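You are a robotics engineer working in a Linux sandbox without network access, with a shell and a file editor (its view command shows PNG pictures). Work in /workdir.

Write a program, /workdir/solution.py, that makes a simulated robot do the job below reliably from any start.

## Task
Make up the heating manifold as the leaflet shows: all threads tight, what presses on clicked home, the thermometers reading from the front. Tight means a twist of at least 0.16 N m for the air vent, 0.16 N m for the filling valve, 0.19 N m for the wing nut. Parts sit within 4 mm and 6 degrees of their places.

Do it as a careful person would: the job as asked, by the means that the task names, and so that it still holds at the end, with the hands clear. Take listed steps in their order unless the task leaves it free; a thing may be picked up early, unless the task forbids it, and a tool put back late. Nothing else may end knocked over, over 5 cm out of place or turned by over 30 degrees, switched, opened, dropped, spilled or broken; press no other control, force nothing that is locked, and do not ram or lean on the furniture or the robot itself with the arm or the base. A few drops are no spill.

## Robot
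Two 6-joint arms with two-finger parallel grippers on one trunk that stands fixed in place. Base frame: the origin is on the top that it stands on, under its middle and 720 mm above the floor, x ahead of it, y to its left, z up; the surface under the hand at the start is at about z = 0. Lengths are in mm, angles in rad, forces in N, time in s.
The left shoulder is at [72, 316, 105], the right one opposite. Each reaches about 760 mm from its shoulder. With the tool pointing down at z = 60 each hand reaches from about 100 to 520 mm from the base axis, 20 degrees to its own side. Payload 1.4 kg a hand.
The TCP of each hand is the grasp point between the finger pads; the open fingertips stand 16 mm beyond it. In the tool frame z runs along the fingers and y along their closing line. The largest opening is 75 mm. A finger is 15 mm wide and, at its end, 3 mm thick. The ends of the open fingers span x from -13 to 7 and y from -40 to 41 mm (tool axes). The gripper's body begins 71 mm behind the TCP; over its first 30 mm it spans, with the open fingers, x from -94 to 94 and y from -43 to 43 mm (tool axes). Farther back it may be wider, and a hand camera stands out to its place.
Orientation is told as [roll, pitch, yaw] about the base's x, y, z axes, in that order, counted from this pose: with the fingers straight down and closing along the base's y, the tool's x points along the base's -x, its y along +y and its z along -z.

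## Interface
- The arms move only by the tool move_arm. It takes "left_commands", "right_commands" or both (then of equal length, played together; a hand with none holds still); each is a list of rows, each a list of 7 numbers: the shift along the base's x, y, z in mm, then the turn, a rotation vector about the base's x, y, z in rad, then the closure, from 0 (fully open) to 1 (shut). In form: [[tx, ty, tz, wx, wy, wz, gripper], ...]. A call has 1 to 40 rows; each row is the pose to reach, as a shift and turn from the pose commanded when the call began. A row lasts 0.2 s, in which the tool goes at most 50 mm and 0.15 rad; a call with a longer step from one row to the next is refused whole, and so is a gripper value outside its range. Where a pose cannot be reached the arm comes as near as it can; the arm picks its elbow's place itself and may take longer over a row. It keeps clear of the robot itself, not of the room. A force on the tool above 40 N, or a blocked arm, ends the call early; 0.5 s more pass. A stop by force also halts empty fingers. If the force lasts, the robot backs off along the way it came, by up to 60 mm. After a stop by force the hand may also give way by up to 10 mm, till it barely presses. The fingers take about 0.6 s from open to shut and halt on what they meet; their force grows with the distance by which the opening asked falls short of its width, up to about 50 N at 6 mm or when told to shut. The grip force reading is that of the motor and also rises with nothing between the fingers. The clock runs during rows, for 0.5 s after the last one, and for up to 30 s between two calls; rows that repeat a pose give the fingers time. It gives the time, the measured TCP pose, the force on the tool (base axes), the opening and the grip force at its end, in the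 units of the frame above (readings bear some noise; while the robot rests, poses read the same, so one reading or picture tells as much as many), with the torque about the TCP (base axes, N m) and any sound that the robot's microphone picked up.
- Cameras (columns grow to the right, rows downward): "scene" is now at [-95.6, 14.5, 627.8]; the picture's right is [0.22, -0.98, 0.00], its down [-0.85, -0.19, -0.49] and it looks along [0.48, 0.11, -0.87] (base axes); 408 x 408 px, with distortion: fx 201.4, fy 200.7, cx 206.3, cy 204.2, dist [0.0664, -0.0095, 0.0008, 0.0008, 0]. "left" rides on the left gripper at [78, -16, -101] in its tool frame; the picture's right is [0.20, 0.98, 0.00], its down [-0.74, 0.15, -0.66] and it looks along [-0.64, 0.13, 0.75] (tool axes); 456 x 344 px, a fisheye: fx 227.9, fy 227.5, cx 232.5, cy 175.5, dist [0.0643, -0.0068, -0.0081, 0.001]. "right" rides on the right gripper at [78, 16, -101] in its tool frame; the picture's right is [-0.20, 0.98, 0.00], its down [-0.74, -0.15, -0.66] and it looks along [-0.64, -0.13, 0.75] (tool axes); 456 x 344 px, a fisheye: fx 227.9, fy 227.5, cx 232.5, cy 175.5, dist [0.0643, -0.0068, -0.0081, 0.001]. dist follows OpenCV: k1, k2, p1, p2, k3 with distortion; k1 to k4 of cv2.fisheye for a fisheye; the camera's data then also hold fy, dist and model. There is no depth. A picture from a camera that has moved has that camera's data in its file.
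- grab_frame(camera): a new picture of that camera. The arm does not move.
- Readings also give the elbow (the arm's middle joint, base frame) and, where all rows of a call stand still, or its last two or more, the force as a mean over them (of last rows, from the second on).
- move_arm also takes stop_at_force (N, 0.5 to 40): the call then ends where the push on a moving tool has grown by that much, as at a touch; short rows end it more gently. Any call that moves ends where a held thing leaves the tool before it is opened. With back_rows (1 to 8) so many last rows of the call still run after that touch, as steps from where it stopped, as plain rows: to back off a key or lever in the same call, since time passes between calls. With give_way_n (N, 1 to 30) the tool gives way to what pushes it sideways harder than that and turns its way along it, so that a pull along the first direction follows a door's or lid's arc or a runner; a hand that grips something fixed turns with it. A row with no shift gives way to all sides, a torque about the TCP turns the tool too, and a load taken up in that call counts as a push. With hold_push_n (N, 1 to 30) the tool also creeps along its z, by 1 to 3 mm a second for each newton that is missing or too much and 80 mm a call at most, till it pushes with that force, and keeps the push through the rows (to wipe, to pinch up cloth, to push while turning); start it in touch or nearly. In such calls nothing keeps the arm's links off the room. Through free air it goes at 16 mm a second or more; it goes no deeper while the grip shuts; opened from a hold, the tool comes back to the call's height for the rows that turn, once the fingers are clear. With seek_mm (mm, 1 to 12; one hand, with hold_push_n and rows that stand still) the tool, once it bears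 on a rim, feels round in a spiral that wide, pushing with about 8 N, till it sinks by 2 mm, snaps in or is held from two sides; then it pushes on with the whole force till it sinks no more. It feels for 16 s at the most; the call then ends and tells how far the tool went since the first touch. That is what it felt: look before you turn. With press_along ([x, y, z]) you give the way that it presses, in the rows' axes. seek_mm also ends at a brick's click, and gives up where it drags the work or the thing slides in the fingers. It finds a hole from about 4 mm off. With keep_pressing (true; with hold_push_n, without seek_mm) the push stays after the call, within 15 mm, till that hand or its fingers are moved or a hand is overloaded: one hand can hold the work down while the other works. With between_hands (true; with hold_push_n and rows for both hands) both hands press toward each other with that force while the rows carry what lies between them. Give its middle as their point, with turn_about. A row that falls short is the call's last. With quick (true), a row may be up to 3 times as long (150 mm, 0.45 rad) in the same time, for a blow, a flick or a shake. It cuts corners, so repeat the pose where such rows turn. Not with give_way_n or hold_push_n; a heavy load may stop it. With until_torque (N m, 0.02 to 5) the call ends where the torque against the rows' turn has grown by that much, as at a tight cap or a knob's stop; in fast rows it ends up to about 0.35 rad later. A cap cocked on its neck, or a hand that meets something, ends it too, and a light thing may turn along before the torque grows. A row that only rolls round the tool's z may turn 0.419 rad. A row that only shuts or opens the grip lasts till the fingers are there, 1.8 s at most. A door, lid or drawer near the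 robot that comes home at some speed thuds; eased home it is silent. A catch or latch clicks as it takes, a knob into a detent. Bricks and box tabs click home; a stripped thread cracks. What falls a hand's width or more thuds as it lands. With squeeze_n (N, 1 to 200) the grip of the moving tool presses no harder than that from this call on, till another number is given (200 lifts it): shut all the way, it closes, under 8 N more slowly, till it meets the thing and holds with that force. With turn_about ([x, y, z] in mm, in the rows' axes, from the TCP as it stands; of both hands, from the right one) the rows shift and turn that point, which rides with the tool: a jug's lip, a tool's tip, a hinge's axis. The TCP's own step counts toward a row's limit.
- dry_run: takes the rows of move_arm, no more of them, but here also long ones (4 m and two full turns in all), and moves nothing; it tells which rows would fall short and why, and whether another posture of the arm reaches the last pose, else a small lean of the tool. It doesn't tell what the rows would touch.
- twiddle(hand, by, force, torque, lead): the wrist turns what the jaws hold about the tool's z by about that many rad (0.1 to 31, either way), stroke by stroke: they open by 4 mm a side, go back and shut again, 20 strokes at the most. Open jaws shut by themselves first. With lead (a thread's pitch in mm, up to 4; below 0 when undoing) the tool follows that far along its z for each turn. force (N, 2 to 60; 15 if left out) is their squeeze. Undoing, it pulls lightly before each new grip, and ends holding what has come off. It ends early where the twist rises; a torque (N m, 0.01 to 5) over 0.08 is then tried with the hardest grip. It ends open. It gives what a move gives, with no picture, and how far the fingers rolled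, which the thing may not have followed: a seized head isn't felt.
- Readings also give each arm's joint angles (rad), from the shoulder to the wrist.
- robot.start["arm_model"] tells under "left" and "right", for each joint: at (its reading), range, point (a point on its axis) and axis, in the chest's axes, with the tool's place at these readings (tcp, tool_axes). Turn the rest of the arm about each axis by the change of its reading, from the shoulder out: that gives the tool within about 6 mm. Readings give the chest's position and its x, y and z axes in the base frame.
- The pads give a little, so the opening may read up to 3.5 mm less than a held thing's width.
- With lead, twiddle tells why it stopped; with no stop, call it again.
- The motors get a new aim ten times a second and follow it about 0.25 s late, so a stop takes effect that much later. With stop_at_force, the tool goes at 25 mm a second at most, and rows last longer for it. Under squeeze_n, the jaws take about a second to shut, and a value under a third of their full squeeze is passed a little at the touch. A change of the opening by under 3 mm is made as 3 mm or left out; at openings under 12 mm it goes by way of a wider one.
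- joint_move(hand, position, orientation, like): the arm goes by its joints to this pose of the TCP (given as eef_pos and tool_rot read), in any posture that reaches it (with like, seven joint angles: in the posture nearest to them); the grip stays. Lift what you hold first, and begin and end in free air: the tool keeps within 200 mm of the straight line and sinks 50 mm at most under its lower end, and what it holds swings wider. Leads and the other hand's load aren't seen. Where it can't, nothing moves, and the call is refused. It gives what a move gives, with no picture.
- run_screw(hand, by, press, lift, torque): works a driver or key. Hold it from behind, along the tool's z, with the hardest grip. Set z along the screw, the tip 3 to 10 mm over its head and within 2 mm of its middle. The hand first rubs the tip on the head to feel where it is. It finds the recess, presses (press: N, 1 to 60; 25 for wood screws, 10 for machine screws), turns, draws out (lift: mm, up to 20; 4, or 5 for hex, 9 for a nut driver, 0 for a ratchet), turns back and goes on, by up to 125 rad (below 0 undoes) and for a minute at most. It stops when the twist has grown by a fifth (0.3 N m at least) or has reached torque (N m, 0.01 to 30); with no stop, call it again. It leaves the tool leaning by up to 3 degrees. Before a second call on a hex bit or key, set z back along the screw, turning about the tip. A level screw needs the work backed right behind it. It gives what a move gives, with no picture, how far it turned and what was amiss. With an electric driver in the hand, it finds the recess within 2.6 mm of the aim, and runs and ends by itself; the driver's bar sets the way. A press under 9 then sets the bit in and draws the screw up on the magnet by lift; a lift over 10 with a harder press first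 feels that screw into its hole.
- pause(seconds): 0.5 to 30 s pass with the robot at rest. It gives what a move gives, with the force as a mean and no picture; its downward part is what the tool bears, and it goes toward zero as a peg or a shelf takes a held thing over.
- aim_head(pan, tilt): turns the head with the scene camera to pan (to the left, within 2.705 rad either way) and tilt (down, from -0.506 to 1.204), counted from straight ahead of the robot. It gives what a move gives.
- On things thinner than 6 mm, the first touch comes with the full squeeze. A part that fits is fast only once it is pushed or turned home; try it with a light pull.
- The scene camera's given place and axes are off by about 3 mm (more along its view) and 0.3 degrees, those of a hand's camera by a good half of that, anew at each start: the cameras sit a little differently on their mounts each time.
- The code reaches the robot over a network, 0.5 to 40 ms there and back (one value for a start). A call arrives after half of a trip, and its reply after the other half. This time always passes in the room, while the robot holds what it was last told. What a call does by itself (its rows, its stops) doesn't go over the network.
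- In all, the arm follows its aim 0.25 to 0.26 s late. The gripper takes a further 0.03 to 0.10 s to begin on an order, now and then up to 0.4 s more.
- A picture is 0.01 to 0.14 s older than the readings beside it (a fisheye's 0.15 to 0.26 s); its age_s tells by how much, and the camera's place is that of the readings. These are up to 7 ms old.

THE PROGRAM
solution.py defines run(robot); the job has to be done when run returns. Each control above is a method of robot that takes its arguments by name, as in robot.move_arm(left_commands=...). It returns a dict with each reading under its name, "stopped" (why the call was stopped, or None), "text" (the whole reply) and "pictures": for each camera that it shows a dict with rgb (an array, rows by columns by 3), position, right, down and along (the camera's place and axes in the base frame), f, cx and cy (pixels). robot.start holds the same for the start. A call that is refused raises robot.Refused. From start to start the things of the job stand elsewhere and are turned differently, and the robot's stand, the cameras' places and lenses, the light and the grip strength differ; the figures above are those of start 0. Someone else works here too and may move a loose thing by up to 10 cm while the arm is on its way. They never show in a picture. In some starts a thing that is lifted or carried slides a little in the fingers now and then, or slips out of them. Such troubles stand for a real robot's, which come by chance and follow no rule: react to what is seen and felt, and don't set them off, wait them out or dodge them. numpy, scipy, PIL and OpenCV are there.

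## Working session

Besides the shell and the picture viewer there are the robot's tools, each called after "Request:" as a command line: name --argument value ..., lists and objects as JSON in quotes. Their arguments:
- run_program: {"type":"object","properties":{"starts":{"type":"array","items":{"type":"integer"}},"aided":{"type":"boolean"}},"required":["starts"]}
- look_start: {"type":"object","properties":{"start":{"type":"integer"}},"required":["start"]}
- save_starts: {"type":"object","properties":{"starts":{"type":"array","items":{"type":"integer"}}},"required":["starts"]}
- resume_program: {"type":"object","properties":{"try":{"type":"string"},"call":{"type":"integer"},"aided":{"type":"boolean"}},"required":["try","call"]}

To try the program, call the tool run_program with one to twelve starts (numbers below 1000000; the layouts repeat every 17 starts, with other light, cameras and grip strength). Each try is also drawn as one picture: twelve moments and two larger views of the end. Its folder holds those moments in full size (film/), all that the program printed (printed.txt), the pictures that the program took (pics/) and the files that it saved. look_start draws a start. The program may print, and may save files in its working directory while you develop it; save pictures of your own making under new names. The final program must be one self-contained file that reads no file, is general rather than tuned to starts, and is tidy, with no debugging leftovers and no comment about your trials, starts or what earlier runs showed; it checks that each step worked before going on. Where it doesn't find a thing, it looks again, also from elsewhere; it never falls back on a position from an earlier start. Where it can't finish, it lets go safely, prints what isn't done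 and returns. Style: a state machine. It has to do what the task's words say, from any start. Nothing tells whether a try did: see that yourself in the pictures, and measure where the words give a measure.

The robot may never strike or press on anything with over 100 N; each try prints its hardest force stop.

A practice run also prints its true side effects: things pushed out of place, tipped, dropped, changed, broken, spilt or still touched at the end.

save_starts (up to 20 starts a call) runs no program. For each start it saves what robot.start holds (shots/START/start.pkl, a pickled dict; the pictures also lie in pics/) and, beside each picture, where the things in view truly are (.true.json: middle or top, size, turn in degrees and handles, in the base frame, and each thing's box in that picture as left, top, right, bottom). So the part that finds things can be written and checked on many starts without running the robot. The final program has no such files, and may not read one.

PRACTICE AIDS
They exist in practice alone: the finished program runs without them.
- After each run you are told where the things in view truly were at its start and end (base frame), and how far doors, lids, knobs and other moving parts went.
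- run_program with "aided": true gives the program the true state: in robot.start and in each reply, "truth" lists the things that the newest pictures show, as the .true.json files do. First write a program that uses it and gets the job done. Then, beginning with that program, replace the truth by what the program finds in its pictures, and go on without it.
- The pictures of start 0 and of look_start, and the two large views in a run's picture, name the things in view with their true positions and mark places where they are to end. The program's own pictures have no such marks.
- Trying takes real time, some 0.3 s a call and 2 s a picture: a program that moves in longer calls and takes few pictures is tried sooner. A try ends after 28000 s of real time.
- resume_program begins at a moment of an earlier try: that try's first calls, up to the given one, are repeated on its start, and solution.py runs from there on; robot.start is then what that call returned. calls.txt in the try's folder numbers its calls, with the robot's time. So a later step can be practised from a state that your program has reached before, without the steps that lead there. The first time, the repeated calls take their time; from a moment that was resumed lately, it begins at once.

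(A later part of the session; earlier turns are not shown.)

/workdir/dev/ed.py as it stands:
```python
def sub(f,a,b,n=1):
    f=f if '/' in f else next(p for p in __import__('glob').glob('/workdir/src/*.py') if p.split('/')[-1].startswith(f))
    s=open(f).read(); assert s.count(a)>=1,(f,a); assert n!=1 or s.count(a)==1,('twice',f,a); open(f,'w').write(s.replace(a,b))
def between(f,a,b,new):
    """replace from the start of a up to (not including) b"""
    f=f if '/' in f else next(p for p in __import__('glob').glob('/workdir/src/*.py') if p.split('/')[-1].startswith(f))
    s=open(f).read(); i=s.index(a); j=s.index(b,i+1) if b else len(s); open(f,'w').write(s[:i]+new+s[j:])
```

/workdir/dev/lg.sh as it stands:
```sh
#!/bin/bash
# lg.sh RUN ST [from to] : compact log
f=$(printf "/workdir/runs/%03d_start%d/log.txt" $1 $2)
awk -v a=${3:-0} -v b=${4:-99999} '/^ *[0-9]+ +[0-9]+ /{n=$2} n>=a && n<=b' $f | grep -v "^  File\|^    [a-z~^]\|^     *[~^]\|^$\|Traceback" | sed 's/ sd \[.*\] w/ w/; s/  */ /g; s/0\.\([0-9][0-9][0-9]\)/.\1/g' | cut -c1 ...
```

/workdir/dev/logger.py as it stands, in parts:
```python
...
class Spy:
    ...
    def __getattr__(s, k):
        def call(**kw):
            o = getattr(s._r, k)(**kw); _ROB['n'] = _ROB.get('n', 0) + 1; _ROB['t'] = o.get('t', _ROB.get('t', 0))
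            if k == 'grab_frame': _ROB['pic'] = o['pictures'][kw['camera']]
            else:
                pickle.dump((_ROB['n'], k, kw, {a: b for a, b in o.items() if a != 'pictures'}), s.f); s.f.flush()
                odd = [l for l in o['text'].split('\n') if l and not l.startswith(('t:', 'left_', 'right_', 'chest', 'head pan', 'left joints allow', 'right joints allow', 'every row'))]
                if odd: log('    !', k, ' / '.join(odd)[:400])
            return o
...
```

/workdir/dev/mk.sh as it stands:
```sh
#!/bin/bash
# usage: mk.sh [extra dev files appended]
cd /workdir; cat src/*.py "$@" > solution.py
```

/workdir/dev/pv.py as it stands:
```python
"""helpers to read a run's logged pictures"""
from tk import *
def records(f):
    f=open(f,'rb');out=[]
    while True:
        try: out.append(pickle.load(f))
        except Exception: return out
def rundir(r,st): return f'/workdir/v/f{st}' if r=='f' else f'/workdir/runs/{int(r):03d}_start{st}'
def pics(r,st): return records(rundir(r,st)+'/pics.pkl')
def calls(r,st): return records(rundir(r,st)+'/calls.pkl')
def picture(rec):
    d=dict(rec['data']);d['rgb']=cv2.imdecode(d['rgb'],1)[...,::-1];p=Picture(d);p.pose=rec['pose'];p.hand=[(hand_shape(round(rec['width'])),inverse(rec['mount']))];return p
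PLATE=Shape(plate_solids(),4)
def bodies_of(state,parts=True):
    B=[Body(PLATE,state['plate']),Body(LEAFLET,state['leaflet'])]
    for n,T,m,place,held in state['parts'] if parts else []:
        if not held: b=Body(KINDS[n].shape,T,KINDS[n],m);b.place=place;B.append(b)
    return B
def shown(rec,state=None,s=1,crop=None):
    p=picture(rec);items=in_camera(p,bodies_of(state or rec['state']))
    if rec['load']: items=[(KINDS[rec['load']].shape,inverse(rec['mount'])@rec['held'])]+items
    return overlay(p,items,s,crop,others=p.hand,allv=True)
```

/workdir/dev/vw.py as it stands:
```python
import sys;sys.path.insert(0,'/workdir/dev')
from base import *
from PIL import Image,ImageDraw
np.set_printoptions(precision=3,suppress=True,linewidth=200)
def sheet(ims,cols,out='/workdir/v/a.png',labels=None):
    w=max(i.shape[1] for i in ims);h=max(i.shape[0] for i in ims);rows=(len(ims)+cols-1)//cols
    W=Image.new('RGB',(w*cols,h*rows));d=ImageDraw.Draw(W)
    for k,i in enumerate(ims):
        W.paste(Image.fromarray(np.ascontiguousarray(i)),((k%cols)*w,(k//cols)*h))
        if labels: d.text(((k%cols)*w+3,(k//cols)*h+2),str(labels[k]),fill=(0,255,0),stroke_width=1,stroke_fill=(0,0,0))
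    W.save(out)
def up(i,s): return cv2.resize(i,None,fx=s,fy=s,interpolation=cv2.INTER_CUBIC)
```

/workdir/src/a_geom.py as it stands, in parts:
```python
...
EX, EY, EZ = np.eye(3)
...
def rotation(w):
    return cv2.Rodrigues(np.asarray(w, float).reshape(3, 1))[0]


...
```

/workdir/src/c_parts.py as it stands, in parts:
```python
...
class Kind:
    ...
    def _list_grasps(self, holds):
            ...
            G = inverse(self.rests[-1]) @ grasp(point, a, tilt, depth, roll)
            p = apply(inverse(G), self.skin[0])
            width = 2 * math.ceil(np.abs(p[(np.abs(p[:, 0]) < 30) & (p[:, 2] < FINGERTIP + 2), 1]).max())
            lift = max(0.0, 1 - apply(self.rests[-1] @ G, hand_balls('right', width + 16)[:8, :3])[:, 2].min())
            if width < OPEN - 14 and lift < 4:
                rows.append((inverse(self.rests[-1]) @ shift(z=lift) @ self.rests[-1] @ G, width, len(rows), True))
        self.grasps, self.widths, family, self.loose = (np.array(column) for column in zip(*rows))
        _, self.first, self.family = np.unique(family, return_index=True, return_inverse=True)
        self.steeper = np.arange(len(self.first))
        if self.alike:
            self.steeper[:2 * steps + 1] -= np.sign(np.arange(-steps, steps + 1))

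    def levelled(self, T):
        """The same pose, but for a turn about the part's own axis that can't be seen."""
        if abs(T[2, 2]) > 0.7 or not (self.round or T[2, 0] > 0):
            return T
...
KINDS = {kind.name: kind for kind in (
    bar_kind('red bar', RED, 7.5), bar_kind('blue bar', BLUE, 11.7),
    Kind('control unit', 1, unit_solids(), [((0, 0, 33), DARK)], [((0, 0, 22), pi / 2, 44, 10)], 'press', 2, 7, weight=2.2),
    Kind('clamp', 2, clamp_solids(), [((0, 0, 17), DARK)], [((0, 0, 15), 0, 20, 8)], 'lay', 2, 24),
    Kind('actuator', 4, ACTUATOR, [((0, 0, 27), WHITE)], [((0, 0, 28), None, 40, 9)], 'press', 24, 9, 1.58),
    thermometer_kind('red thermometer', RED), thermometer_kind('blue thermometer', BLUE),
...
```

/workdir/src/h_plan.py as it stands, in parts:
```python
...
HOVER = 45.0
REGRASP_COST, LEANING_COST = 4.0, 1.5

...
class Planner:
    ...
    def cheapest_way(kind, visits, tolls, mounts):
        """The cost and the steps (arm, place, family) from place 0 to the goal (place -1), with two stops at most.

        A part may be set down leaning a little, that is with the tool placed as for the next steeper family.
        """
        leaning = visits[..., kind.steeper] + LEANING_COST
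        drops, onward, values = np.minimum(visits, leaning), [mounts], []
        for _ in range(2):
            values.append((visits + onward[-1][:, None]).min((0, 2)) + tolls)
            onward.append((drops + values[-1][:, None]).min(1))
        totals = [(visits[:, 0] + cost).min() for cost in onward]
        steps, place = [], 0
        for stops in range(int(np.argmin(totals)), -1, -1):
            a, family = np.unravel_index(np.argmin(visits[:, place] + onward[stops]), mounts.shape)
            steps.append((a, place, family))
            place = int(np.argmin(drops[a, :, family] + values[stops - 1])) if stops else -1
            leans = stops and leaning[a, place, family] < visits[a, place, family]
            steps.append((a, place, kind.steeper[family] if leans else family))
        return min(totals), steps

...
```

```bash
cd /workdir && PYTHONPATH=dev python3 - <<'E'
from ed import *
sub('c',"""        self.steeper = np.arange(len(self.first))
        if self.alike:
            self.steeper[:2 * steps + 1] -= np.sign(np.arange(-steps, steps + 1))
""","""        self.steeper = np.arange(len(self.first))
        if len(self.rests) > 1:
            firm = np.nonzero(~self.loose[self.first])[0]
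            axes = self.grasps[self.first[firm], :3, :3]
            tilted = axes @ np.array([rotation(EY * -np.sign(round(R[2, 0], 6)) * pi / 24) for R in axes])
            self.steeper[firm] = firm[np.linalg.norm(tilted[:, None] - axes, axis=(2, 3)).argmin(1)]
""")
sub('h',"REGRASP_COST, LEANING_COST = 4.0, 1.5","REGRASP_COST, LEANING_COSTS = 4.0, np.array([0.0, 1.5, 4.0])")
sub('h',"""        leaning = visits[..., kind.steeper] + LEANING_COST
        drops, onward, values = np.minimum(visits, leaning), [mounts], []
""","""        steeper = np.array([np.arange(len(kind.steeper)), kind.steeper, kind.steeper[kind.steeper]])
        leaning = visits[..., steeper] + LEANING_COSTS[:, None]
        drops, onward, values = leaning.min(2), [mounts], []
""")
sub('h',"""            leans = stops and leaning[a, place, family] < visits[a, place, family]
            steps.append((a, place, kind.steeper[family] if leans else family))
""","""            steps.append((a, place, steeper[np.argmin(leaning[a, place, :, family]) if stops else 0, family]))
""")
sub('h',"that is with the tool placed as for the next steeper family.","that is with the tool placed as for a steeper family.")
E
python3 - <<'E'
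import sys;sys.path.insert(0,'/workdir/dev')
from tk import *
for n in ('wing nut','flow meter'):
    k=KINDS[n];f=np.nonzero(~k.loose[k.first])[0];G=k.grasps[k.first]
    t=lambda i:int(round(np.degrees(np.arctan2(G[i][2,0],-G[i][2,2]))))
    print(n,len(f),[(t(i),t(k.steeper[i])) for i in f[::9]])
E
OMP_NUM_THREADS=1 python3 dev/p1.py 13:1 13:2 12:5 11:10 10:11 | grep  "nut\|meter (.*|.*|\|FAIL\|NOPL\|vent\|:" | cut -c1-150
```

```text
wing nut 148 [(-135, -128), (-105, -98), (-68, -60), (-38, -30), (0, 0), (30, 23), (68, 60), (98, 90), (135, 128), (-112, -105), (-75, -68), (-45, -38), (-7, 0), (23, 15), (60, 53), (90, 82), (128, 120)]
flow meter 37 [(-135, -128), (-68, -60), (0, 0), (68, 60), (135, 128)]
13:1
wing nut (515,-559) | r 12.9 t22>22 (455,-475) | r 7.8 t45>37 (454,-475) | r 0.6 t14>14 1s
wing nut (218,-78) | l 11.4 t0>0 (180,-150) | r 7.2 t45>37 (179,-150) | r 0.0 t0>0 2s
flow meter (363,250) | l 13.6 t0>0 (355,275) | l 9.8 t37>45 (234,125) | r 0.3 t7>7 1s
air vent (592,292) | l 11.0 t29>29 (455,350) | l 6.3 t38>52 (255,150) | r 0.2 t0>0 1s
13:2
wing nut (734,296) | l 25.9 t48>48L (405,550) | l 7.2 t45>37 (404,550) | l 0.0 t0>0 3s
wing nut (454,-266) FAIL 5s
flow meter (399,347) | l 13.8 t0>0 (355,400) | l 10.0 t37>45 (259,150) | r 0.4 t14>14 1s
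air vent (554,363) | l 10.6 t14>14 (480,400) | l 6.0 t45>45 (255,150) | r 0.2 t0>0 1s
12:5
wing nut (304,-48) | l 11.4 t7>7 (230,-50) | r 7.2 t45>37 (229,-50) | l 0.0 t0>0 1s
wing nut (742,534) FAIL 0s
flow meter (400,540) | l 9.8 t45>37 (383,547) | l 0.3 t7>7 0s
air vent (619,587) | l 13.5 t44>44 (430,525) | l 7.4 t45>45 (205,150) | r 1.3 t14>14 1s
11:10
wing nut (676,-569) | r 24.6 t48>48L (305,-500) | r 7.2 t45>37 (304,-500) | r 0.0 t0>0 2s
wing nut (757,203) FAIL 0s
flow meter (352,325) | l 4.6 t0>0 (280,125) | r 0.3 t7>7 1s
air vent (562,97) | l 11.0 t36>36 (455,275) | l 5.8 t45>45 (255,150) | r 0.2 t0>0 1s
10:11
wing nut (338,-649) | r 11.6 t0>0 (355,-525) | r 7.3 t45>37 (404,-525) | r 0.0 t0>0 2s
wing nut (230,-415) | r 12.1 t6>0 (255,-400) | r 7.2 t45>37 (254,-400) | r 0.0 t0>0 1s
flow meter (412,282) | l 10.0 t37>45 (259,150) | r 0.4 t14>14 0s
air vent (329,43) | l 8.3 t45>45 (230,50) | r 0.1 t0>0 1s
```

```bash
cd /workdir && dev/mk.sh dev/logger.py dev/x_b.py && sed -n 1,20p dev/fake.py | cut -c1-260 && sed -n 36,82p dev/fake.py | cut -c1-220; (OMP_NUM_THREADS=1 timeout 560 python3 dev/fake.py 0 2>&1 | tail -5); grep -n "Error\|TROUBLE\|stroke\|regrip\|PLAN" v/f0/log.txt | cut -c1-170 | head -30
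```

```text
"""offline stand-in robot: python3 dev/fake.py START [program]"""
import sys,os,pickle,json,glob,time
sys.path.insert(0,'/workdir/dev')
from tk import *
COL={WOOD:(205,172,140),RED:(190,35,30),BLUE:(40,80,200),BRASS:(200,160,60),WHITE:(235,235,235),DARK:(45,45,48),STEEL:(185,185,188),GREY:(150,150,152),HAND:(35,35,35),HOLE:(120,120,120),ANY:(170,170,170)}
NAMES={'red-ended bar':'red bar','blue-ended bar':'blue bar'}
def layout(st):
    f=f'/workdir/v/layouts.pkl'
    L=pickle.load(open(f,'rb')) if os.path.exists(f) else {}
    if st%17 in L: return L[st%17]
    from crops import truth
    parts=[]
    for t in truth(st):
        n=NAMES.get(t['name'],t['name'])
        if n not in KINDS: continue
        k=KINDS[n];rest=k.rests[1] if len(k.rests)>1 and abs(t['centre'][2]-k.middle[2])>1.9 or n=='wing nut' else k.rests[0]
        m=apply(rest,k.middle);parts.append((n,shift(t['centre'][0],t['centre'][1])@spin(EZ,np.radians(t['yaw']+90*('bar' in n or 'unit' in n or 'clamp' in n)))@shift(-m[0],-m[1])@rest))
    y={0:55,1:-46,4:-150}[st%17]
    return dict(plate=shift(402,y),leaflet=shift(605,y-20),parts=parts)
class Thing:
        s.clock=time.process_time();return o
    def think(s): s.t+=min(30,time.process_time()-s.clock)
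    def step(s,h,T):
        a=s.arm[h];aim=backward(h,T)
        if leeway(aim)<0: return 'falls short'
        fr=FRICTION+s.rng.normal(size=6)*.003;q=np.clip(a.q,aim-fr,aim+fr);q=np.where(np.abs(aim-a.aim)>1e-3,q,a.q);a.aim=aim
        a.sense=np.clip(a.sense+(q-a.q)/PLAY,-1,1);a.q=q;a.cmd=T;tool=a.tool()
        for t in s.things:
            if t.hand==h: t.pose=tool@t.held
        P=hand_balls(h,round(a.width));p=apply(tool,P[:,:3]);g=(p[:,2]-P[:,3]).min();w='table'
        for sh,B,n in [(*f,'fixture') for f in s.fixed]+[(t.shape,t.pose,t.kind.name) for t in s.things if t.hand!=h]:
            d=(sh.distance(apply(inverse(B),p),40)-P[:,3]).min()
            if d<g: g,w=d,n
        if g<-1.5: print('   FAKE: %s hand %.1f into %s at t=%.0f'%(h,g,w,s.t))
    def grip(s,h,w):
        a=s.arm[h];tool=a.tool();mine=[t for t in s.things if t.hand==h]
        if mine:
            t=mine[0]
            if w>a.width+1: t.hand=None;a.width=w;s.release(t)
            return
        if w<a.width:
            for t in s.things:
                p=apply(inverse(tool)@t.pose,t.shape.skin(3000)[0]) if length(t.pose[:3,3]-tool[:3,3])<220 else np.zeros((0,3))
                p=p[(p[:,2]<14)&(p[:,2]>-20)&(p[:,0]<7)&(p[:,0]>-3-(14-p[:,2]))&(np.abs(p[:,1])<a.width/2+2)]
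                if len(p) and np.ptp(p[:,1])>w:
                    off=(p[:,1].max()+p[:,1].min())/2*(not t.fixed);t.held=shift(y=-off)@inverse(tool)@t.pose;t.hand=h;a.width=np.ptp(p[:,1])-1.5
                    print('   FAKE: took',t.kind.name,'off %.1f'%off);return
        a.width=w
    def release(s,t):
        P=inverse(s.plate)@t.pose;print('   FAKE: let go',t.kind.name,'at',P[:3,3].round(1),'tilt %.2f'%angle_between(P[:3,2],EZ),'yaw %.2f'%heading(P[:3,0]))
        if abs(P[0,3]-25)<120 and abs(P[1,3])<175: t.fixed=True;return
        if t.pose[2,2]>.9: t.pose=shift(*t.pose[:2,3])@spin(EZ,heading(t.pose[:3,0]))
        else: t.pose[2,3]-=apply(t.pose,t.shape.corners)[:,2].min()
    def move_arm(s,left_commands=None,right_commands=None,**kw):
        s.think();text=''
        for h,rows in (('left',left_commands),('right',right_commands)):
            if rows is None: continue
            rows=np.array(rows,float);assert 1<=len(rows)<=40 and rows[:,6].min()>=0 and rows[:,6].max()<=1
            T0=s.arm[h].cmd;Ts=[T0]+[nudged(T0,r[:6]) for r in rows]
            for A,B in zip(Ts,Ts[1:]):
                d=difference(A,B);assert length(d[:3])<=50 and (length(d[3:])<=.15 or angle_between(A[:3,2],B[:3,2])<.01 and length(d[3:])<=.419),d
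            for T,r in zip(Ts[1:],rows):
                s.t+=.2;text=s.step(h,T) or '';s.grip(h,OPEN*(1-r[6]))
                if text: print('   FAKE:',text);break
        s.t+=.5;return s.reply(None,text)
    def dry_run(s,**kw): return dict(text='every row is in reach')
    def joint_move(s,hand,position,orientation,like=None):
               ~~~~~~~~~~~~~~~~~~~~~~~~~~~~~~~~~~~~~~~~~~~~~~~~~~~~~~~~~~~~~~~~~~~~~~~~~~~~~~~~~^^^
  File "/workdir/solution.py", line 2060, in run
    b = begin(robot); room = b.room; P = room.plate.pose
        ^^^^^
NameError: name 'begin' is not defined
```

```bash
cd /workdir && sed -n '1,/checkpoint(b)$/p' dev/x_a.py >> dev/logger.py && echo "    return b" >> dev/logger.py && tail -9 dev/logger.py | cut -c1-80 && dev/mk.sh dev/logger.py dev/x_b.py; (OMP_NUM_THREADS=1 timeout 560 python3 dev/fake.py 0 2>&1 | tail -5); grep -n "Error\|TROUBLE\|stroke\|regrip\|PLAN" v/f0/log.txt | cut -c1-170 | head -30
```

```text
    return b
CK = None
def begin(robot):
    if CK: return restore(Spy(robot), CK)
    b = Joining(Spy(robot)); _ROB['dump'] = lambda: dump(b)
    b.clear_the_view(); b.find_fixtures()
    for arm in b.arms: b.survey(arm, list(KINDS.values()))
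    b.room.keep_best(); pickle.dump(dump(b), open('state.pkl', 'wb')); log('miss
    return b
   FAKE: let go blue bar at [-20.3  23.9  -7.1] tilt 0.03 yaw -0.10
   FAKE: right hand -3.0 into wing nut at t=513
t 519.8073410519871
true right [ 0.001 -0.001  0.008  0.003 -0.011  0.011  0.754 -0.793 -2.463  0.001 -0.021  0.003  0.008  0.013  0.005] [  79.49    17.154 -102.161]
true left [-0.017 -0.002 -0.015 -0.022 -0.011 -0.009  0.754 -0.793 -2.463  0.001 -0.021  0.003  0.008  0.013  0.005] [  78.805  -14.165 -101.093]
18: 177 125 PLAN red bar [201 432 25.9] left cost 3.44 final True tilt 0.131
74: 219 155 PLAN blue bar [107 12.6 25.9] right cost 1.41 final True tilt 0.393
101: 251 175 PLAN clamp [447 -226 8.53] right cost 0.034 final True tilt 0
139:ValueError: min() iterable argument is empty
142: 282 199 PLAN flow meter [379 436 28.1] left cost 0.285 final True tilt 0.131
183: 327 232 PLAN red thermometer [520 276 13.1] left cost 0.238 final True tilt 0.131
240:ValueError: min() iterable argument is empty
243: 365 261 PLAN wing nut [350 -193 9.26] right cost 6.99 final False tilt 0.785
258: 399 282 PLAN wing nut [352 -200 11.4] right cost 0.058 final True tilt 0.131
281: 434 306    stroke 0 to 1.4 [-6.0 -4.7 -8.4|-0.028 0.026 0.003] lag/M 7/0 6/0 12/0 9/0 3/0 w 42.3
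285: 445 311    regrip back 3.13 tilt 0.13 [0.4 -0.5 10.1|0.013 -0.019 0.000] w 8.96
286: 459 322    stroke 1 to 4.6 [-5.6 -6.1 -10.2|-0.036 0.027 0.003] lag/M -1/0 5/0 3/0 4/0 0/0 8/0 7/0 5/0 4/0 5/0 3/0 w 8.96
290: 471 327    regrip back 3.15 tilt 0.13 [1.9 -0.1 8.7|0.012 -0.019 -0.003] w 26.9
291: 485 338    stroke 2 to 7.7 [-0.1 0.4 3.3|0.004 -0.009 -0.000] lag/M -4/0 8/0 5/0 4/0 8/0 7/0 15/0 7/0 5/0 3/0 0/0 w 26.9
295: 497 343    regrip back 3.14 tilt 0.13 [1.2 -0.0 9.3|0.011 -0.020 -0.011] w -0.559
296: 511 354    stroke 3 to 10.9 [1.3 -2.2 2.8|0.000 -0.009 -0.001] lag/M 5/0 4/0 3/0 2/0 8/0 5/0 10/0 8/0 0/0 0/0 -1/0 w -0.559
```

Request:
run_program --starts '[0,2,4,6]'

```text
start 0: the program ran to its end; ended at 872 s after 499 calls; force stops 1, the hardest at 40 N; side effects: none; picture: runs/014_start0/film.png
truly, at the start (base frame, mm): red-ended bar middle [202.0, 432.0, 26.0], turned -78.0 degrees; blue-ended bar middle [109.0, 13.0, 26.0], turned -93.0 degrees; clamp middle [449.0, -227.0, 9.0], turned 5.0 degrees; clamp middle [505.0, -210.0, 9.0], turned -170.0 degrees; control unit middle [576.0, 375.0, 17.0], turned -169.0 degrees; wing nut middle [279.0, -251.0, 9.0], turned 54.0 degrees; wing nut middle [351.0, -192.0, 9.0], turned -136.0 degrees; flow meter middle [394.0, 242.0, 28.0], turned -68.0 degrees; flow meter middle [304.0, 242.0, 28.0], turned -82.0 degrees; flow meter middle [455.0, 278.0, 28.0], turned -86.0 degrees; flow meter middle [380.0, 436.0, 28.0], turned -64.0 degrees; actuator middle [224.0, -174.0, 20.0], turned 118.0 degrees; actuator middle [557.0, -421.0, 20.0], turned -146.0 degrees; actuator middle [324.0, -416.0, 20.0], turned 114.0 degrees; actuator middle [420.0, -413.0, 20.0], turned 158.0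 degrees; red thermometer middle [521.0, 276.0, 13.0], turned -65.0 degrees
truly, at the end (base frame, mm): red-ended bar middle [446.0, 58.0, 45.0], turned -90.0 degrees; blue-ended bar middle [337.0, 57.0, 45.0], turned -90.0 degrees; clamp middle [400.0, -71.0, 56.0], turned -92.0 degrees; clamp middle [505.0, -210.0, 9.0], turned -170.0 degrees; control unit middle [576.0, 375.0, 17.0], turned -169.0 degrees; wing nut middle [284.0, -254.0, 9.0], turned 25.0 degrees; wing nut middle [362.0, -174.0, 9.0], turned 92.0 degrees; flow meter middle [394.0, 242.0, 28.0], turned -68.0 degrees; flow meter middle [304.0, 242.0, 28.0], turned -82.0 degrees; flow meter middle [455.0, 124.0, 87.0], turned 117.0 degrees; actuator middle [224.0, -174.0, 20.0], turned 118.0 degrees; actuator middle [557.0, -421.0, 20.0], turned -146.0 degrees; actuator middle [324.0, -416.0, 20.0], turned 114.0 degrees; actuator middle [420.0, -413.0, 20.0], turned 158.0 degrees; red thermometer middle [455.0, 209.0, 74.0], turned -56.0 degrees; blue thermometer middle [438.0, 350.0, 13.0], turned -89.0 degrees

start 2: the program ran to its end; ended at 706 s after 416 calls; force stops 1, the hardest at 49 N; side effects: none; picture: runs/014_start2/film.png
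truly, at the start (base frame, mm): red-ended bar middle [213.0, 182.0, 26.0], turned -90.0 degrees; blue-ended bar middle [178.0, -228.0, 26.0], turned 90.0 degrees; clamp middle [495.0, -423.0, 9.0], turned -93.0 degrees; clamp middle [239.0, -525.0, 9.0], turned 97.0 degrees; control unit middle [523.0, 273.0, 17.0], turned 165.0 degrees; wing nut middle [432.0, -369.0, 9.0], turned -11.0 degrees; wing nut middle [301.0, -413.0, 9.0], turned -28.0 degrees; flow meter middle [419.0, 183.0, 28.0], turned -86.0 degrees; flow meter middle [357.0, 187.0, 28.0], turned -102.0 degrees; flow meter middle [326.0, 282.0, 28.0], turned -120.0 degrees; flow meter middle [403.0, 361.0, 28.0], turned -79.0 degrees; actuator middle [480.0, -486.0, 20.0], turned 157.0 degrees; actuator middle [300.0, -266.0, 20.0], turned -108.0 degrees; actuator middle [424.0, -269.0, 20.0], turned -122.0 degrees; actuator middle [561.0, -513.0, 20.0], turned 169.0 degrees; red thermometer middle [477.0, 152.0, 13.0], turned -78.0 degrees
truly, at the end (base frame, mm): red-ended bar middle [447.0, -43.0, 45.0], turned -90.0 degrees; blue-ended bar middle [171.0, -235.0, 26.0], turned 89.0 degrees; clamp middle [501.0, -426.0, 9.0], turned -93.0 degrees; clamp middle [400.0, -170.0, 53.0], turned 88.0 degrees; control unit middle [523.0, 273.0, 17.0], turned 165.0 degrees; wing nut middle [404.0, -401.0, 8.0], turned -114.0 degrees; wing nut middle [301.0, -413.0, 9.0], turned -28.0 degrees; flow meter middle [419.0, 183.0, 28.0], turned -86.0 degrees; flow meter middle [452.0, 75.0, 71.0], turned 176.0 degrees; flow meter middle [326.0, 282.0, 28.0], turned -120.0 degrees; flow meter middle [403.0, 361.0, 28.0], turned -79.0 degrees; actuator middle [480.0, -486.0, 20.0], turned 157.0 degrees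; actuator middle [300.0, -266.0, 20.0], turned -108.0 degrees; actuator middle [424.0, -269.0, 20.0], turned -122.0 degrees; actuator middle [561.0, -513.0, 20.0], turned 169.0 degrees; red thermometer middle [115.0, 226.0, 20.0], turned 0.0 degrees

start 4: the program ran to its end; ended at 1183 s after 616 calls; force stops 0; side effects: none; picture: runs/014_start4/film.png
truly, at the start (base frame, mm): red-ended bar middle [239.0, 96.0, 26.0], turned 85.0 degrees; blue-ended bar middle [199.0, -474.0, 26.0], turned -170.0 degrees; clamp middle [443.0, -460.0, 9.0], turned -171.0 degrees; clamp middle [568.0, -473.0, 9.0], turned -139.0 degrees; control unit middle [595.0, 213.0, 17.0], turned -107.0 degrees; wing nut middle [586.0, -575.0, 9.0], turned -124.0 degrees; flow meter middle [331.0, 72.0, 12.0], turned 76.0 degrees; flow meter middle [330.0, 149.0, 28.0], turned -106.0 degrees; flow meter middle [373.0, 240.0, 28.0], turned -120.0 degrees; flow meter middle [329.0, 333.0, 12.0], turned 19.0 degrees; actuator middle [159.0, -272.0, 20.0], turned 46.0 degrees; actuator middle [379.0, -655.0, 20.0], turned 14.0 degrees; actuator middle [536.0, -346.0, 20.0], turned 71.0 degrees; actuator middle [247.0, -607.0, 20.0], turned 91.0 degrees; red thermometer middle [450.0, 54.0, 13.0], turned -79.0 degrees; blue thermometer middle [434.0, 145.0, 13.0], turned -98.0 degrees
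truly, at the end (base frame, mm): red-ended bar middle [428.0, -154.0, 45.0], turned -97.0 degrees; blue-ended bar middle [319.0, -142.0, 45.0], turned -96.0 degrees; clamp middle [367.0, -274.0, 56.0], turned -92.0 degrees; clamp middle [568.0, -473.0, 9.0], turned -139.0 degrees; control unit middle [595.0, 213.0, 17.0], turned -107.0 degrees; wing nut middle [586.0, -575.0, 9.0], turned -124.0 degrees; wing nut middle [466.0, -627.0, 9.0], turned -146.0 degrees; flow meter middle [322.0, 75.0, 13.0], turned 151.0 degrees; flow meter middle [330.0, 149.0, 28.0], turned -106.0 degrees; flow meter middle [445.0, -89.0, 86.0], turned 107.0 degrees; flow meter middle [327.0, 342.0, 13.0], turned 94.0 degrees; actuator middle [159.0, -272.0, 20.0], turned 46.0 degrees; actuator middle [379.0, -655.0, 20.0], turned 14.0 degrees; actuator middle [536.0, -346.0, 20.0], turned 71.0 degrees; actuator middle [247.0, -607.0, 20.0], turned 91.0 degrees; red thermometer middle [449.0, 54.0, 13.0], turned -80.0 degrees

start 6: the program ran to its end; ended at 1146 s after 611 calls; force stops 1, the hardest at 42 N; side effects: none; picture: runs/014_start6/film.png
truly, at the start (base frame, mm): red-ended bar middle [223.0, 170.0, 26.0], turned 82.0 degrees; blue-ended bar middle [213.0, -277.0, 26.0], turned -101.0 degrees; clamp middle [579.0, -350.0, 9.0], turned -33.0 degrees; clamp middle [384.0, -467.0, 9.0], turned -94.0 degrees; control unit middle [524.0, 174.0, 17.0], turned 116.0 degrees; wing nut middle [486.0, -529.0, 9.0], turned 68.0 degrees; wing nut middle [602.0, -463.0, 9.0], turned -60.0 degrees; flow meter middle [348.0, 146.0, 28.0], turned -90.0 degrees; flow meter middle [383.0, 221.0, 28.0], turned -117.0 degrees; flow meter middle [441.0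, 228.0, 28.0], turned -114.0 degrees; flow meter middle [426.0, 386.0, 12.0], turned -54.0 degrees; actuator middle [442.0, -315.0, 20.0], turned 82.0 degrees; actuator middle [334.0, -318.0, 20.0], turned -92.0 degrees; actuator middle [469.0, -403.0, 20.0], turned 111.0 degrees; actuator middle [365.0, -410.0, 20.0], turned -168.0 degrees; red thermometer middle [410.0, 157.0, 13.0], turned -81.0 degrees
truly, at the end (base frame, mm): red-ended bar middle [447.0, -39.0, 45.0], turned -90.0 degrees; blue-ended bar middle [331.0, -49.0, 56.0], turned -87.0 degrees; clamp middle [579.0, -350.0, 9.0], turned -33.0 degrees; clamp middle [400.0, -170.0, 56.0], turned -86.0 degrees; control unit middle [525.0, 175.0, 17.0], turned 117.0 degrees; wing nut middle [486.0, -529.0, 9.0], turned 68.0 degrees; wing nut middle [602.0, -463.0, 9.0], turned -60.0 degrees; flow meter middle [358.0, 168.0, 12.0], turned -61.0 degrees; flow meter middle [552.0, 73.0, 14.0], turned -67.0 degrees; flow meter middle [441.0, 228.0, 28.0], turned -114.0 degrees; flow meter middle [426.0, 386.0, 12.0], turned -54.0 degrees; actuator middle [442.0, -315.0, 20.0], turned 82.0 degrees; actuator middle [334.0, -318.0, 20.0], turned -92.0 degrees; actuator middle [469.0, -403.0, 20.0], turned 111.0 degrees; actuator middle [365.0, -410.0, 20.0], turned -168.0 degrees; blue thermometer middle [428.0, 301.0, 13.0], turned -68.0 degrees
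```

```bash
cd /workdir && for s in 0 2; do echo == $s; W=230 dev/lg.sh 14 $s | grep "TROUBLE\|Trouble\|Error\| ! \|PLAN\|SEEK\|missing\| grip" | sed 's/miss \[.*\] above.*off/off/; s/move_arm //' | cut -c1-200; done
```

```text
== 0
 201 115 missing []
 206 134 PLAN red bar [208 430 25.9] left cost 5.43 final False tilt .524
 217 142 grip red bar off [-0.0 -1.3 0.3|-.016 .002 -.001] width 35.9 of 36 50.2
 244 154 PLAN red bar [182 450 26.7] left cost 1.51 final True tilt .398
 260 163 grip red bar off [0.7 -0.8 0.8|-.017 -.014 -.005] width 36 of 36 50.3
 300 187 PLAN blue bar [115 6.97 27.6] left cost 1.35 final True tilt .393
 311 195 grip blue bar off [0.4 -0.8 -0.3|-.012 .005 -.010] width 35.9 of 36 49.6
 346 218 PLAN clamp [448 -223 8.53] right cost 0 final True tilt 0
 365 228 grip clamp off [0.1 -1.4 -1.9|.012 .015 -.005] width 19.2 of 20 49.8
 396 246 PLAN filling valve [442 472 15] left cost 9.76 final False tilt .654
 415 257 grip filling valve off [0.4 1.4 -0.4|.049 .009 -.034] width 29 of 30 49.5
 432 268 PLAN filling valve [451 475 20.5] left cost .526 final True tilt .262
 444 277 grip filling valve off [-0.9 -0.9 -0.2|.008 -.000 .005] width 29.2 of 30 49
 487 290 ! the left tool went since the first touch: [0.0, -0.4, -0.5]
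 487 290 SEEK 20.4 [1.6 3.8 2.8|-.034 -.018 .004] F [0.44 2.18 7.86] M [-0.05 0.03 0.01] w 29
<run_path>.Trouble: the manifold cannot be made out
 526 311 PLAN flow meter [451 284 28.1] left cost .334 final True tilt .131
 542 320 grip flow meter off [0.2 0.6 0.3|.017 -.021 .001] width 27 of 28 49.8
 586 335 ! the left tool went since the first touch: [-0.3, -0.1, -0.2]
 586 335 SEEK 19.5 [-0.3 -0.1 6.6|-.010 -.030 .004] F [-1.23 0.03 8.7] M [-0.01 -0.06 -0.02] w 27
 604 337 ! the left tool went since the first touch: [0.3, 0.4, -0.1]
 604 337 SEEK 17.2 [-0.6 -1.5 7.7|-.029 -.028 .003] F [-0.93 0 8.76] M [-0.06 -0.08 0] w 27
 623 351 PLAN red thermometer [519 279 13] left cost .223 final True tilt 0.13
 639 360 grip red thermometer off [-0.9 -0.5 -1.6|.006 .007 -.020] width 38.4 of 40 49.5
 671 372 ! the left tool went since the first touch: [0.5, 0.0, -2.0]
 671 372 SEEK 18.2 [1.3 -1.1 2.7|-.021 -.004 -.004] F [-0.94 0.32 8.45] M [-0.04 0.02 0.02] w 38.4
 676 376 ! heard: snap
 682 381 PLAN air vent [633 514 16.8] left cost 19.5 final False tilt .613
 696 390 grip air vent off [-1.6 -2.3 0.6|-.000 .008 .006] width 56.8 of 58 49.9
 699 392 TROUBLE there is no room to set the air vent down
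<run_path>.Trouble: there is no room to set the air vent down
 703 394 PLAN wing nut [280 -252 8.54] right cost 11.2 final False tilt 0
 722 404 grip wing nut off [-1.0 0.4 0.6|.021 .005 .003] width 42.5 of 44 50.4
 738 416 PLAN wing nut [350 -190 8.87] right cost 19.3 final False tilt .203
 767 431 grip wing nut off [-24.3 3.0 2.8|-.002 -.145 -.022] width 0 of 24 38.6
 770 433 TROUBLE the fingers did not close on the wing nut as they should
 770 433 PLAN wing nut [282 -253 7.89] right cost 19.6 final False tilt .257
 783 441 ! stops so far: 1, the hardest at 40 N / stopped in row 2 (right hand): the force on the tool passed its limit at 40 N (the readings are from after the stop); the commanded pose is now the me
 783 441 TROUBLE the right arm was stopped (stopped in row 2 (right hand): the force on the tool passed its limit at 40 N (the readings are from after the stop); the commanded pose is now the measured
 783 441 PLAN wing nut [283 -253 7.74] right cost 19.8 final False tilt .358
 786 442 ! joint_move stops so far: 1, the hardest at 40 N
 788 444 ! stops so far: 1, the hardest at 40 N
 791 446 ! stops so far: 1, the hardest at 40 N
 793 448 ! stops so far: 1, the hardest at 40 N
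 794 449 ! stops so far: 1, the hardest at 40 N
 796 450 ! stops so far: 1, the hardest at 40 N
 796 450 grip wing nut off [-0.4 1.0 -0.4|.016 -.043 -.010] width 11.6 of 24 50.1
 798 451 ! stops so far: 1, the hardest at 40 N
 800 454 ! stops so far: 1, the hardest at 40 N
 803 456 ! stops so far: 1, the hardest at 40 N
 806 457 ! stops so far: 1, the hardest at 40 N
 807 458 ! stops so far: 1, the hardest at 40 N
 809 459 ! stops so far: 1, the hardest at 40 N
 809 460 PLAN wing nut [258 -238 8.55] right cost 12 final False tilt .104
 816 462 ! stops so far: 1, the hardest at 40 N
 819 464 ! stops so far: 1, the hardest at 40 N
 821 466 ! stops so far: 1, the hardest at 40 N
 823 467 ! stops so far: 1, the hardest at 40 N
 825 468 ! stops so far: 1, the hardest at 40 N
 826 469 ! stops so far: 1, the hardest at 40 N
 826 469 grip wing nut off [-0.8 1.5 3.0|-.006 -.004 .006] width 42.2 of 44 50
 828 470 ! stops so far: 1, the hardest at 40 N
 830 473 ! stops so far: 1, the hardest at 40 N
 834 475 ! stops so far: 1, the hardest at 40 N
 836 476 ! stops so far: 1, the hardest at 40 N
 839 477 ! stops so far: 1, the hardest at 40 N
 841 478 ! stops so far: 1, the hardest at 40 N
 842 479 ! stops so far: 1, the hardest at 40 N
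 845 480 ! stops so far: 1, the hardest at 40 N
 845 481 PLAN wing nut [342 -198 8.71] right cost 11.4 final False tilt .143
 850 483 ! stops so far: 1, the hardest at 40 N
 853 485 ! stops so far: 1, the hardest at 40 N
 856 487 ! stops so far: 1, the hardest at 40 N
 858 488 ! stops so far: 1, the hardest at 40 N
 860 489 ! stops so far: 1, the hardest at 40 N
 861 490 ! stops so far: 1, the hardest at 40 N
 861 490 grip wing nut off [-0.0 -1.3 -0.7|-.043 .028 -.004] width 0 of 44 38.4
 862 491 ! stops so far: 1, the hardest at 40 N
 865 492 ! stops so far: 1, the hardest at 40 N
 865 492 TROUBLE the fingers did not close on the wing nut as they should
 865 492 PLAN wing nut [339 -199 9.11] right cost 15.6 final False tilt .124
 868 494 ! stops so far: 1, the hardest at 40 N
 868 495 TROUBLE the wing nut lies otherwise than thought
TypeError: cannot unpack non-iterable NoneType object
 872 497 ! stops so far: 1, the hardest at 40 N
 872 499 ! stops so far: 1, the hardest at 40 N
== 2
 205 120 missing ['wing nut']
 213 139 PLAN red bar [220 172 25.9] left cost 1.36 final True tilt .524
 231 150 grip red bar off [1.3 1.2 -0.4|.052 .030 -.013] width 36.3 of 36 58.3
 264 173 PLAN blue bar [169 -219 25.9] left cost 6.11 final False tilt .524
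 277 182 grip blue bar off [1.4 2.1 1.8|-.001 .012 -.012] width 35.8 of 36 59.3
 280 184 TROUBLE there is no room to set the blue bar down
<run_path>.Trouble: there is no room to set the blue bar down
 284 186 PLAN clamp [238 -531 8.53] right cost 0 final True tilt 0
 300 195 grip clamp off [-1.7 -1.2 0.6|-.010 .004 -.014] width 19 of 20 59.4
 333 218 PLAN filling valve [436 437 15] left cost 6.62 final False tilt .654
 353 230 grip filling valve off [-1.2 1.6 -0.2|.008 .015 -.001] width 29.3 of 30 59
 369 241 PLAN filling valve [443 482 19.8] left cost .014 final True tilt .006
 385 249 grip filling valve off [-0.5 -0.7 0.5|.015 .012 -.014] width 28.8 of 30 59.1
<run_path>.Trouble: the manifold cannot be made out
 397 257 PLAN flow meter [358 185 28.1] left cost .434 final True tilt .393
 412 266 grip flow meter off [-0.9 1.6 0.7|-.004 -.005 -.000] width 26 of 28 59.1
 448 278 ! the left tool went since the first touch: [0.3, -0.2, -0.5]
 448 278 SEEK 18.7 [-1.0 -3.5 6.9|-.065 -.023 .087] F [-0.04 1.06 8.67] M [-0.05 0.1 0.01] w 26
 466 280 ! the left tool went since the first touch: [-0.7, -0.2, 0.1]
 466 280 SEEK 18.6 [1.4 0.5 8.5|-.078 -.056 .099] F [0.48 1.2 8.8] M [-0.08 0.01 0.02] w 26
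 478 289 ! stops so far: 1, the hardest at 49 N / stopped in row 3 (left hand): the force on the tool passed its limit at 49 N (the readings are from after the stop); the commanded pose is now the mea
<run_path>.Trouble: the left arm was stopped (stopped in row 3 (left hand): the force on the tool passed its limit at 49 N (the readings are from after the stop); the commanded pose is now the measure
 480 290 ! stops so far: 1, the hardest at 49 N
 482 291 ! stops so far: 1, the hardest at 49 N
 482 291 PLAN red thermometer [476 149 13.1] left cost .244 final True tilt .131
 483 292 ! joint_move stops so far: 1, the hardest at 49 N
 488 294 ! stops so far: 1, the hardest at 49 N
 490 296 ! stops so far: 1, the hardest at 49 N
 492 298 ! stops so far: 1, the hardest at 49 N
 494 299 ! stops so far: 1, the hardest at 49 N
 496 300 ! stops so far: 1, the hardest at 49 N
 497 301 ! stops so far: 1, the hardest at 49 N
 497 301 grip red thermometer off [-0.1 0.3 0.2|-.005 .015 .006] width 39.1 of 40 58.6
 499 302 ! stops so far: 1, the hardest at 49 N
 501 305 ! stops so far: 1, the hardest at 49 N
 504 307 ! stops so far: 1, the hardest at 49 N
 506 309 ! stops so far: 1, the hardest at 49 N
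 508 310 ! stops so far: 1, the hardest at 49 N
 509 311 ! stops so far: 1, the hardest at 49 N
 511 312 ! stops so far: 1, the hardest at 49 N
 512 313 ! stops so far: 1, the hardest at 49 N
 515 314 ! stops so far: 1, the hardest at 49 N
 517 315 ! stops so far: 1, the hardest at 49 N
 534 317 ! the left tool went since the first touch: [-0.1, -0.7, -0.1] / stops so far: 1, the hardest at 49 N
 534 317 SEEK 17.2 [1.8 3.2 20.5|.001 -.064 .001] F [-0.9 1.1 8.86] M [-0.06 0.02 0] w 38.9
 551 319 ! the left tool went since the first touch: [-8.3, 0.2, -0.5] / stops so far: 1, the hardest at 49 N
 551 319 SEEK 17.3 [-6.5 1.1 21.2|-.006 -.055 .006] F [-0.51 0.78 8.85] M [-0.04 -0.02 0] w 38.9
 553 321 ! stops so far: 1, the hardest at 49 N
 554 322 ! stops so far: 1, the hardest at 49 N
 556 323 ! stops so far: 1, the hardest at 49 N
 557 324 ! stops so far: 1, the hardest at 49 N
 558 325 ! stops so far: 1, the hardest at 49 N
 560 326 ! stops so far: 1, the hardest at 49 N
 561 327 ! stops so far: 1, the hardest at 49 N
 562 328 ! stops so far: 1, the hardest at 49 N
 565 329 ! stops so far: 1, the hardest at 49 N
 566 331 ! stops so far: 1, the hardest at 49 N
 569 332 ! stops so far: 1, the hardest at 49 N
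 569 333 PLAN air vent [557 365 16.8] left cost 10.6 final False tilt .253
 570 334 ! joint_move stops so far: 1, the hardest at 49 N
 573 336 ! stops so far: 1, the hardest at 49 N
 576 338 ! stops so far: 1, the hardest at 49 N
 578 340 ! stops so far: 1, the hardest at 49 N
 580 341 ! stops so far: 1, the hardest at 49 N
 581 342 ! stops so far: 1, the hardest at 49 N
 583 343 ! stops so far: 1, the hardest at 49 N
 584 344 ! stops so far: 1, the hardest at 49 N
 586 345 ! stops so far: 1, the hardest at 49 N
 586 345 grip air vent off [-0.1 -1.6 1.0|-.008 -.007 .006] width 31.6 of 33 58.5
 588 346 ! stops so far: 1, the hardest at 49 N
 592 349 ! stops so far: 1, the hardest at 49 N
 596 351 ! stops so far: 1, the hardest at 49 N
 598 352 ! stops so far: 1, the hardest at 49 N
 600 353 ! stops so far: 1, the hardest at 49 N
 602 354 ! stops so far: 1, the hardest at 49 N
 602 355 PLAN air vent [487 422 14.7] left cost 6.09 final False tilt .796
 607 357 ! stops so far: 1, the hardest at 49 N
 610 358 ! stops so far: 1, the hardest at 49 N
 612 360 ! stops so far: 1, the hardest at 49 N
 614 362 ! stops so far: 1, the hardest at 49 N
 615 363 ! stops so far: 1, the hardest at 49 N
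 615 363 grip air vent off [0.4 1.0 0.8|.008 -.012 -.004] width 31.9 of 33 59.9
 617 364 ! stops so far: 1, the hardest at 49 N
 623 367 ! stops so far: 1, the hardest at 49 N
 627 369 ! stops so far: 1, the hardest at 49 N
 628 370 ! stops so far: 1, the hardest at 49 N
 631 371 ! stops so far: 1, the hardest at 49 N
 632 372 ! stops so far: 1, the hardest at 49 N
 634 373 ! stops so far: 1, the hardest at 49 N
 634 374 TROUBLE the air vent is not where it was
ValueError: min() iterable argument is empty
 634 374 PLAN wing nut [432 -371 8.54] right cost 11.2 final False tilt 0
 641 376 ! stops so far: 1, the hardest at 49 N
 642 377 ! stops so far: 1, the hardest at 49 N
 646 379 ! stops so far: 1, the hardest at 49 N
 648 381 ! stops so far: 1, the hardest at 49 N
 650 383 ! stops so far: 1, the hardest at 49 N
 652 384 ! stops so far: 1, the hardest at 49 N
 653 385 ! stops so far: 1, the hardest at 49 N
 655 386 ! stops so far: 1, the hardest at 49 N
 657 387 ! stops so far: 1, the hardest at 49 N
 658 388 ! stops so far: 1, the hardest at 49 N
 660 389 ! stops so far: 1, the hardest at 49 N
 661 390 ! stops so far: 1, the hardest at 49 N
 661 390 grip wing nut off [-0.8 -5.1 -2.4|-.002 -.010 -.004] width 42.4 of 44 58.7
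 663 391 ! stops so far: 1, the hardest at 49 N
 668 394 ! stops so far: 1, the hardest at 49 N
 671 396 ! stops so far: 1, the hardest at 49 N
 673 397 ! stops so far: 1, the hardest at 49 N
 675 398 ! stops so far: 1, the hardest at 49 N
 677 399 ! stops so far: 1, the hardest at 49 N
 678 400 ! stops so far: 1, the hardest at 49 N
 681 401 ! stops so far: 1, the hardest at 49 N
 682 402 ! stops so far: 1, the hardest at 49 N
 684 403 ! stops so far: 1, the hardest at 49 N
 686 404 ! stops so far: 1, the hardest at 49 N
 688 405 ! stops so far: 1, the hardest at 49 N
 690 406 ! stops so far: 1, the hardest at 49 N
 690 407 TROUBLE the wing nut is not where it was
 690 407 PLAN wing nut [743 289 8.54] left cost 26.4 final False tilt .843
 695 409 ! stops so far: 1, the hardest at 49 N
 700 411 ! stops so far: 1, the hardest at 49 N
 700 412 TROUBLE the wing nut is not where it was
ValueError: min() iterable argument is empty
 701 414 ! stops so far: 1, the hardest at 49 N
 706 416 ! stops so far: 1, the hardest at 49 N
```

```bash
cd /workdir && sed -i "s/'every row'))\]/'every row', 'stops so far'))]/" dev/logger.py && sed -i 's#| sed .s/ sd#| grep -v "! [a-z_]* stops so far[^/]*$" | sed '"'"'s/ sd#' dev/lg.sh && W=130 dev/lg.sh 14 0 321 351 | grep -v "jog\|remeasure\|manifold\| base\| lower "; W=130 dev/lg.sh 14 0 283 311 | grep -v "jog\|remeasure\| base\| lower "
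```

```text
 544 321 lifted: force [1.97 0.17 -0.35] aim-q [.001 -.029 .003 .021 -0 .001]
 544 322 hold flow meter sup 1 n 39 moved [0.4 0.1 -0.5|.018 -.009 -.002] w 27
 550 325 hold flow meter sup .965 n 34.9 moved [.009 .035 -.141 -.001 -.002 0] w 27
 550 325 SEEN part-seat [0.9 1.1 33.5|-.038 -.073 .006]
 554 327 hold flow meter sup .937 n 34.2 moved [0.16 -0.04 .038 -.001 .004 -0] w 27
 554 327 SEEN part-seat [0.8 0.2 19.6|-.023 -.034 -.009]
 563 331 steered [-0.1 -0.3 -0.0|.014 .005 -.007]
 567 333 lowered [-0.3 -0.3 6.9|-.017 -.002 .006] force [-3.4 1.48 3.67]
 567 334 hold flow meter sup 1 n 35.7 moved [.076 -.035 -.043 -.001 .001 0] w 27
 567 334 SEEN part-seat [-1.5 -0.9 7.6|-.018 -.007 .005]
 586 335 ! move_arm the left tool went since the first touch: [-0.3, -0.1, -0.2]
 586 335 SEEK 19.5 [-0.3 -0.1 6.6|-.010 -.030 .004] F [-1.23 0.03 8.7] M [-0.01 -0.06 -0.02] w 27
 586 336 hold flow meter sup 1 n 40 moved [-.133 .024 -.001 -.004 -.008 0] w 27
 586 336 SEEN part-seat [-1.5 -0.9 7.6|-.015 -.033 .003]
 604 337 ! move_arm the left tool went since the first touch: [0.3, 0.4, -0.1]
 604 337 SEEK 17.2 [-0.6 -1.5 7.7|-.029 -.028 .003] F [-0.93 0 8.76] M [-0.06 -0.08 0] w 27
 604 338 hold flow meter sup .961 n 34.9 moved [-.132 .038 .056 -.002 -.004 0] w 27
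 604 338 SEEN part-seat [-1.5 -1.0 7.2|-.038 -.032 .004]
 608 339 press 4 [-0.8 -1.0 6.0|-.038 -.029 .004] F [-3.88 -0.37 10.2] M [-0.09 -0.09 -0.02] w 27
 609 340 press 8 [-0.6 -1.2 5.9|-.036 -.023 .003] F [-3.52 -0.43 14.8] M [-0.04 -0.1 0] w 27
 610 341 press 12 [-0.7 -1.6 5.2|-.037 -.019 .004] F [-2.63 -0.82 19.5] M [-0.07 -0.12 -0.03] w 27
 612 342 press 16 [-1.0 -1.7 3.5|-.033 -.010 .003] F [-3.02 -0.37 24.4] M [-0.11 -0.17 0] w 27
 613 343 press 20 [-2.9 -0.8 -1.9|-.026 .006 .004] F [-3.01 -0.64 26.3] M [-0.11 -0.19 0.03] w 27
 614 344 press 24 [-3.4 -1.0 -2.9|-.025 .010 .004] F [-2.94 -0.8 30.4] M [-0.06 -0.21 -0.05] w 27
 616 345 press 28 [-3.9 -0.9 -3.8|-.024 .013 .003] F [-3.05 -0.97 33.8] M [-0.12 -0.25 0.03] w 27
 617 346 press 32 [-4.2 -0.8 -4.8|-.022 .020 .003] F [-3.47 -1.07 37.7] M [-0.11 -0.3 -0.02] w 27
 619 347 eased [-0.4 -0.7 5.8|-.025 -.000 .005] F [0.52 -2.54 12.5] M [-0.01 -0.01 0] w 26.9
 619 348 hold flow meter sup 1 n 40.3 moved [-.136 .048 -.083 -.006 -.014 0] w 26.9
 619 348 SEEN part-seat [-1.2 -0.9 7.3|-.038 -.004 .008]
 623 351 seated flow meter sup .834 n 40.6 in plate [55.8 72.9 57.8|.009 -.028 -2.618]
 623 351 checkpoint 351
 623 351 PLAN red thermometer [519 279 13] left cost .223 final True tilt 0.13
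 456 284 hold filling valve sup .788 n 29.2 moved [-0.1 0.2 -0.1|.001 -.002 .000] w 29
 456 284 manifold sup .818 n 212 off [0.7 -2.1 0.3|-.002 .007 -.008]
 456 284 SEEN part-seat [-1.0 -0.5 11.0|-.004 -.030 -.000]
 463 286 steered [-.061 .134 -0 -.008 .041 .004]
 466 288 lowered [-1.0 -0.7 4.8|.016 -.032 -.003] force [-2.64 3.96 2.09]
 466 289 hold filling valve sup .822 n 31.1 moved [-0.2 -0.1 0.2|.000 -.003 .000] w 29
 466 289 manifold sup .787 n 214 off [-1.5 -4.2 -0.9|-.004 .010 -.011]
 466 289 SEEN part-seat [1.7 5.9 5.2|.019 -.034 -.002]
 487 290 ! move_arm the left tool went since the first touch: [0.0, -0.4, -0.5]
 487 290 SEEK 20.4 [1.6 3.8 2.8|-.034 -.018 .004] F [0.44 2.18 7.86] M [-0.05 0.03 0.01] w 29
 487 291 hold filling valve sup .745 n 27.6 moved [.035 -.001 -.109 0 .002 0] w 29
 487 291 manifold sup .836 n 199 off [-0.4 -2.4 -2.0|.004 .006 -.015]
 487 291 SEEN part-seat [1.1 0.5 5.1|-.042 -.013 .010]
 491 292 stroke 0 to 0.2 [-0.5 -2.5 -0.9|.001 -.007 .009] lag/M 9/-1 w 29
 491 293 hold filling valve sup .663 n 24.5 moved [-.186 .079 .084 .001 -.005 0] w 29
 491 293 manifold sup .725 n 221 off [0.2 -3.5 -3.3|.003 .005 -.023]
 491 293 SEEN part-seat [1.9 -0.5 5.1|-.035 -.019 -.173]
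 509 299 regrip back -0.78 tilt 0.39 [-3.3 3.6 -25.5|-.068 -.230 .048] w 11
 513 302 TIGHT? 1.1 [-1.6 4.6 -24.5|-.046 -.088 .061] M [-0.19 0.06 0.2] w 10.9
 513 302 stroke 1 to 1.1 [-1.6 4.6 -24.5|-.046 -.088 .061] lag/M 43/12 58/24 61/20 w 10.9
 514 303 more 0.06 [-0.4 4.3 -22.6|-.054 -.089 .004] M [-0.16 0.16 0.29] w 10.8
 516 304 more 0.12 [-0.2 4.3 -22.7|-.056 -.091 -.051] M [-0.08 0.14 0.29] w 10.8
 517 305 more 0.18 [-0.1 4.2 -22.6|-.057 -.094 -.117] M [-0.14 0.14 0.27] w 10.9
 518 306 more 0.24 [0.2 4.2 -22.5|-.063 -.093 -.176] M [-0.12 0.13 0.26] w 11
 520 309 hold filling valve sup .207 n 8.37 moved [-0.4 0.1 -5.1|.000 -.295 .000] w 10.9
 520 309 manifold sup 0.4 n 128 off [-1.2 -1.7 -4.0|-.011 .002 -.006]
<run_path>.Trouble: the manifold cannot be made out
 526 311 checkpoint 311
 526 311 PLAN flow meter [451 284 28.1] left cost .334 final True tilt .131
```

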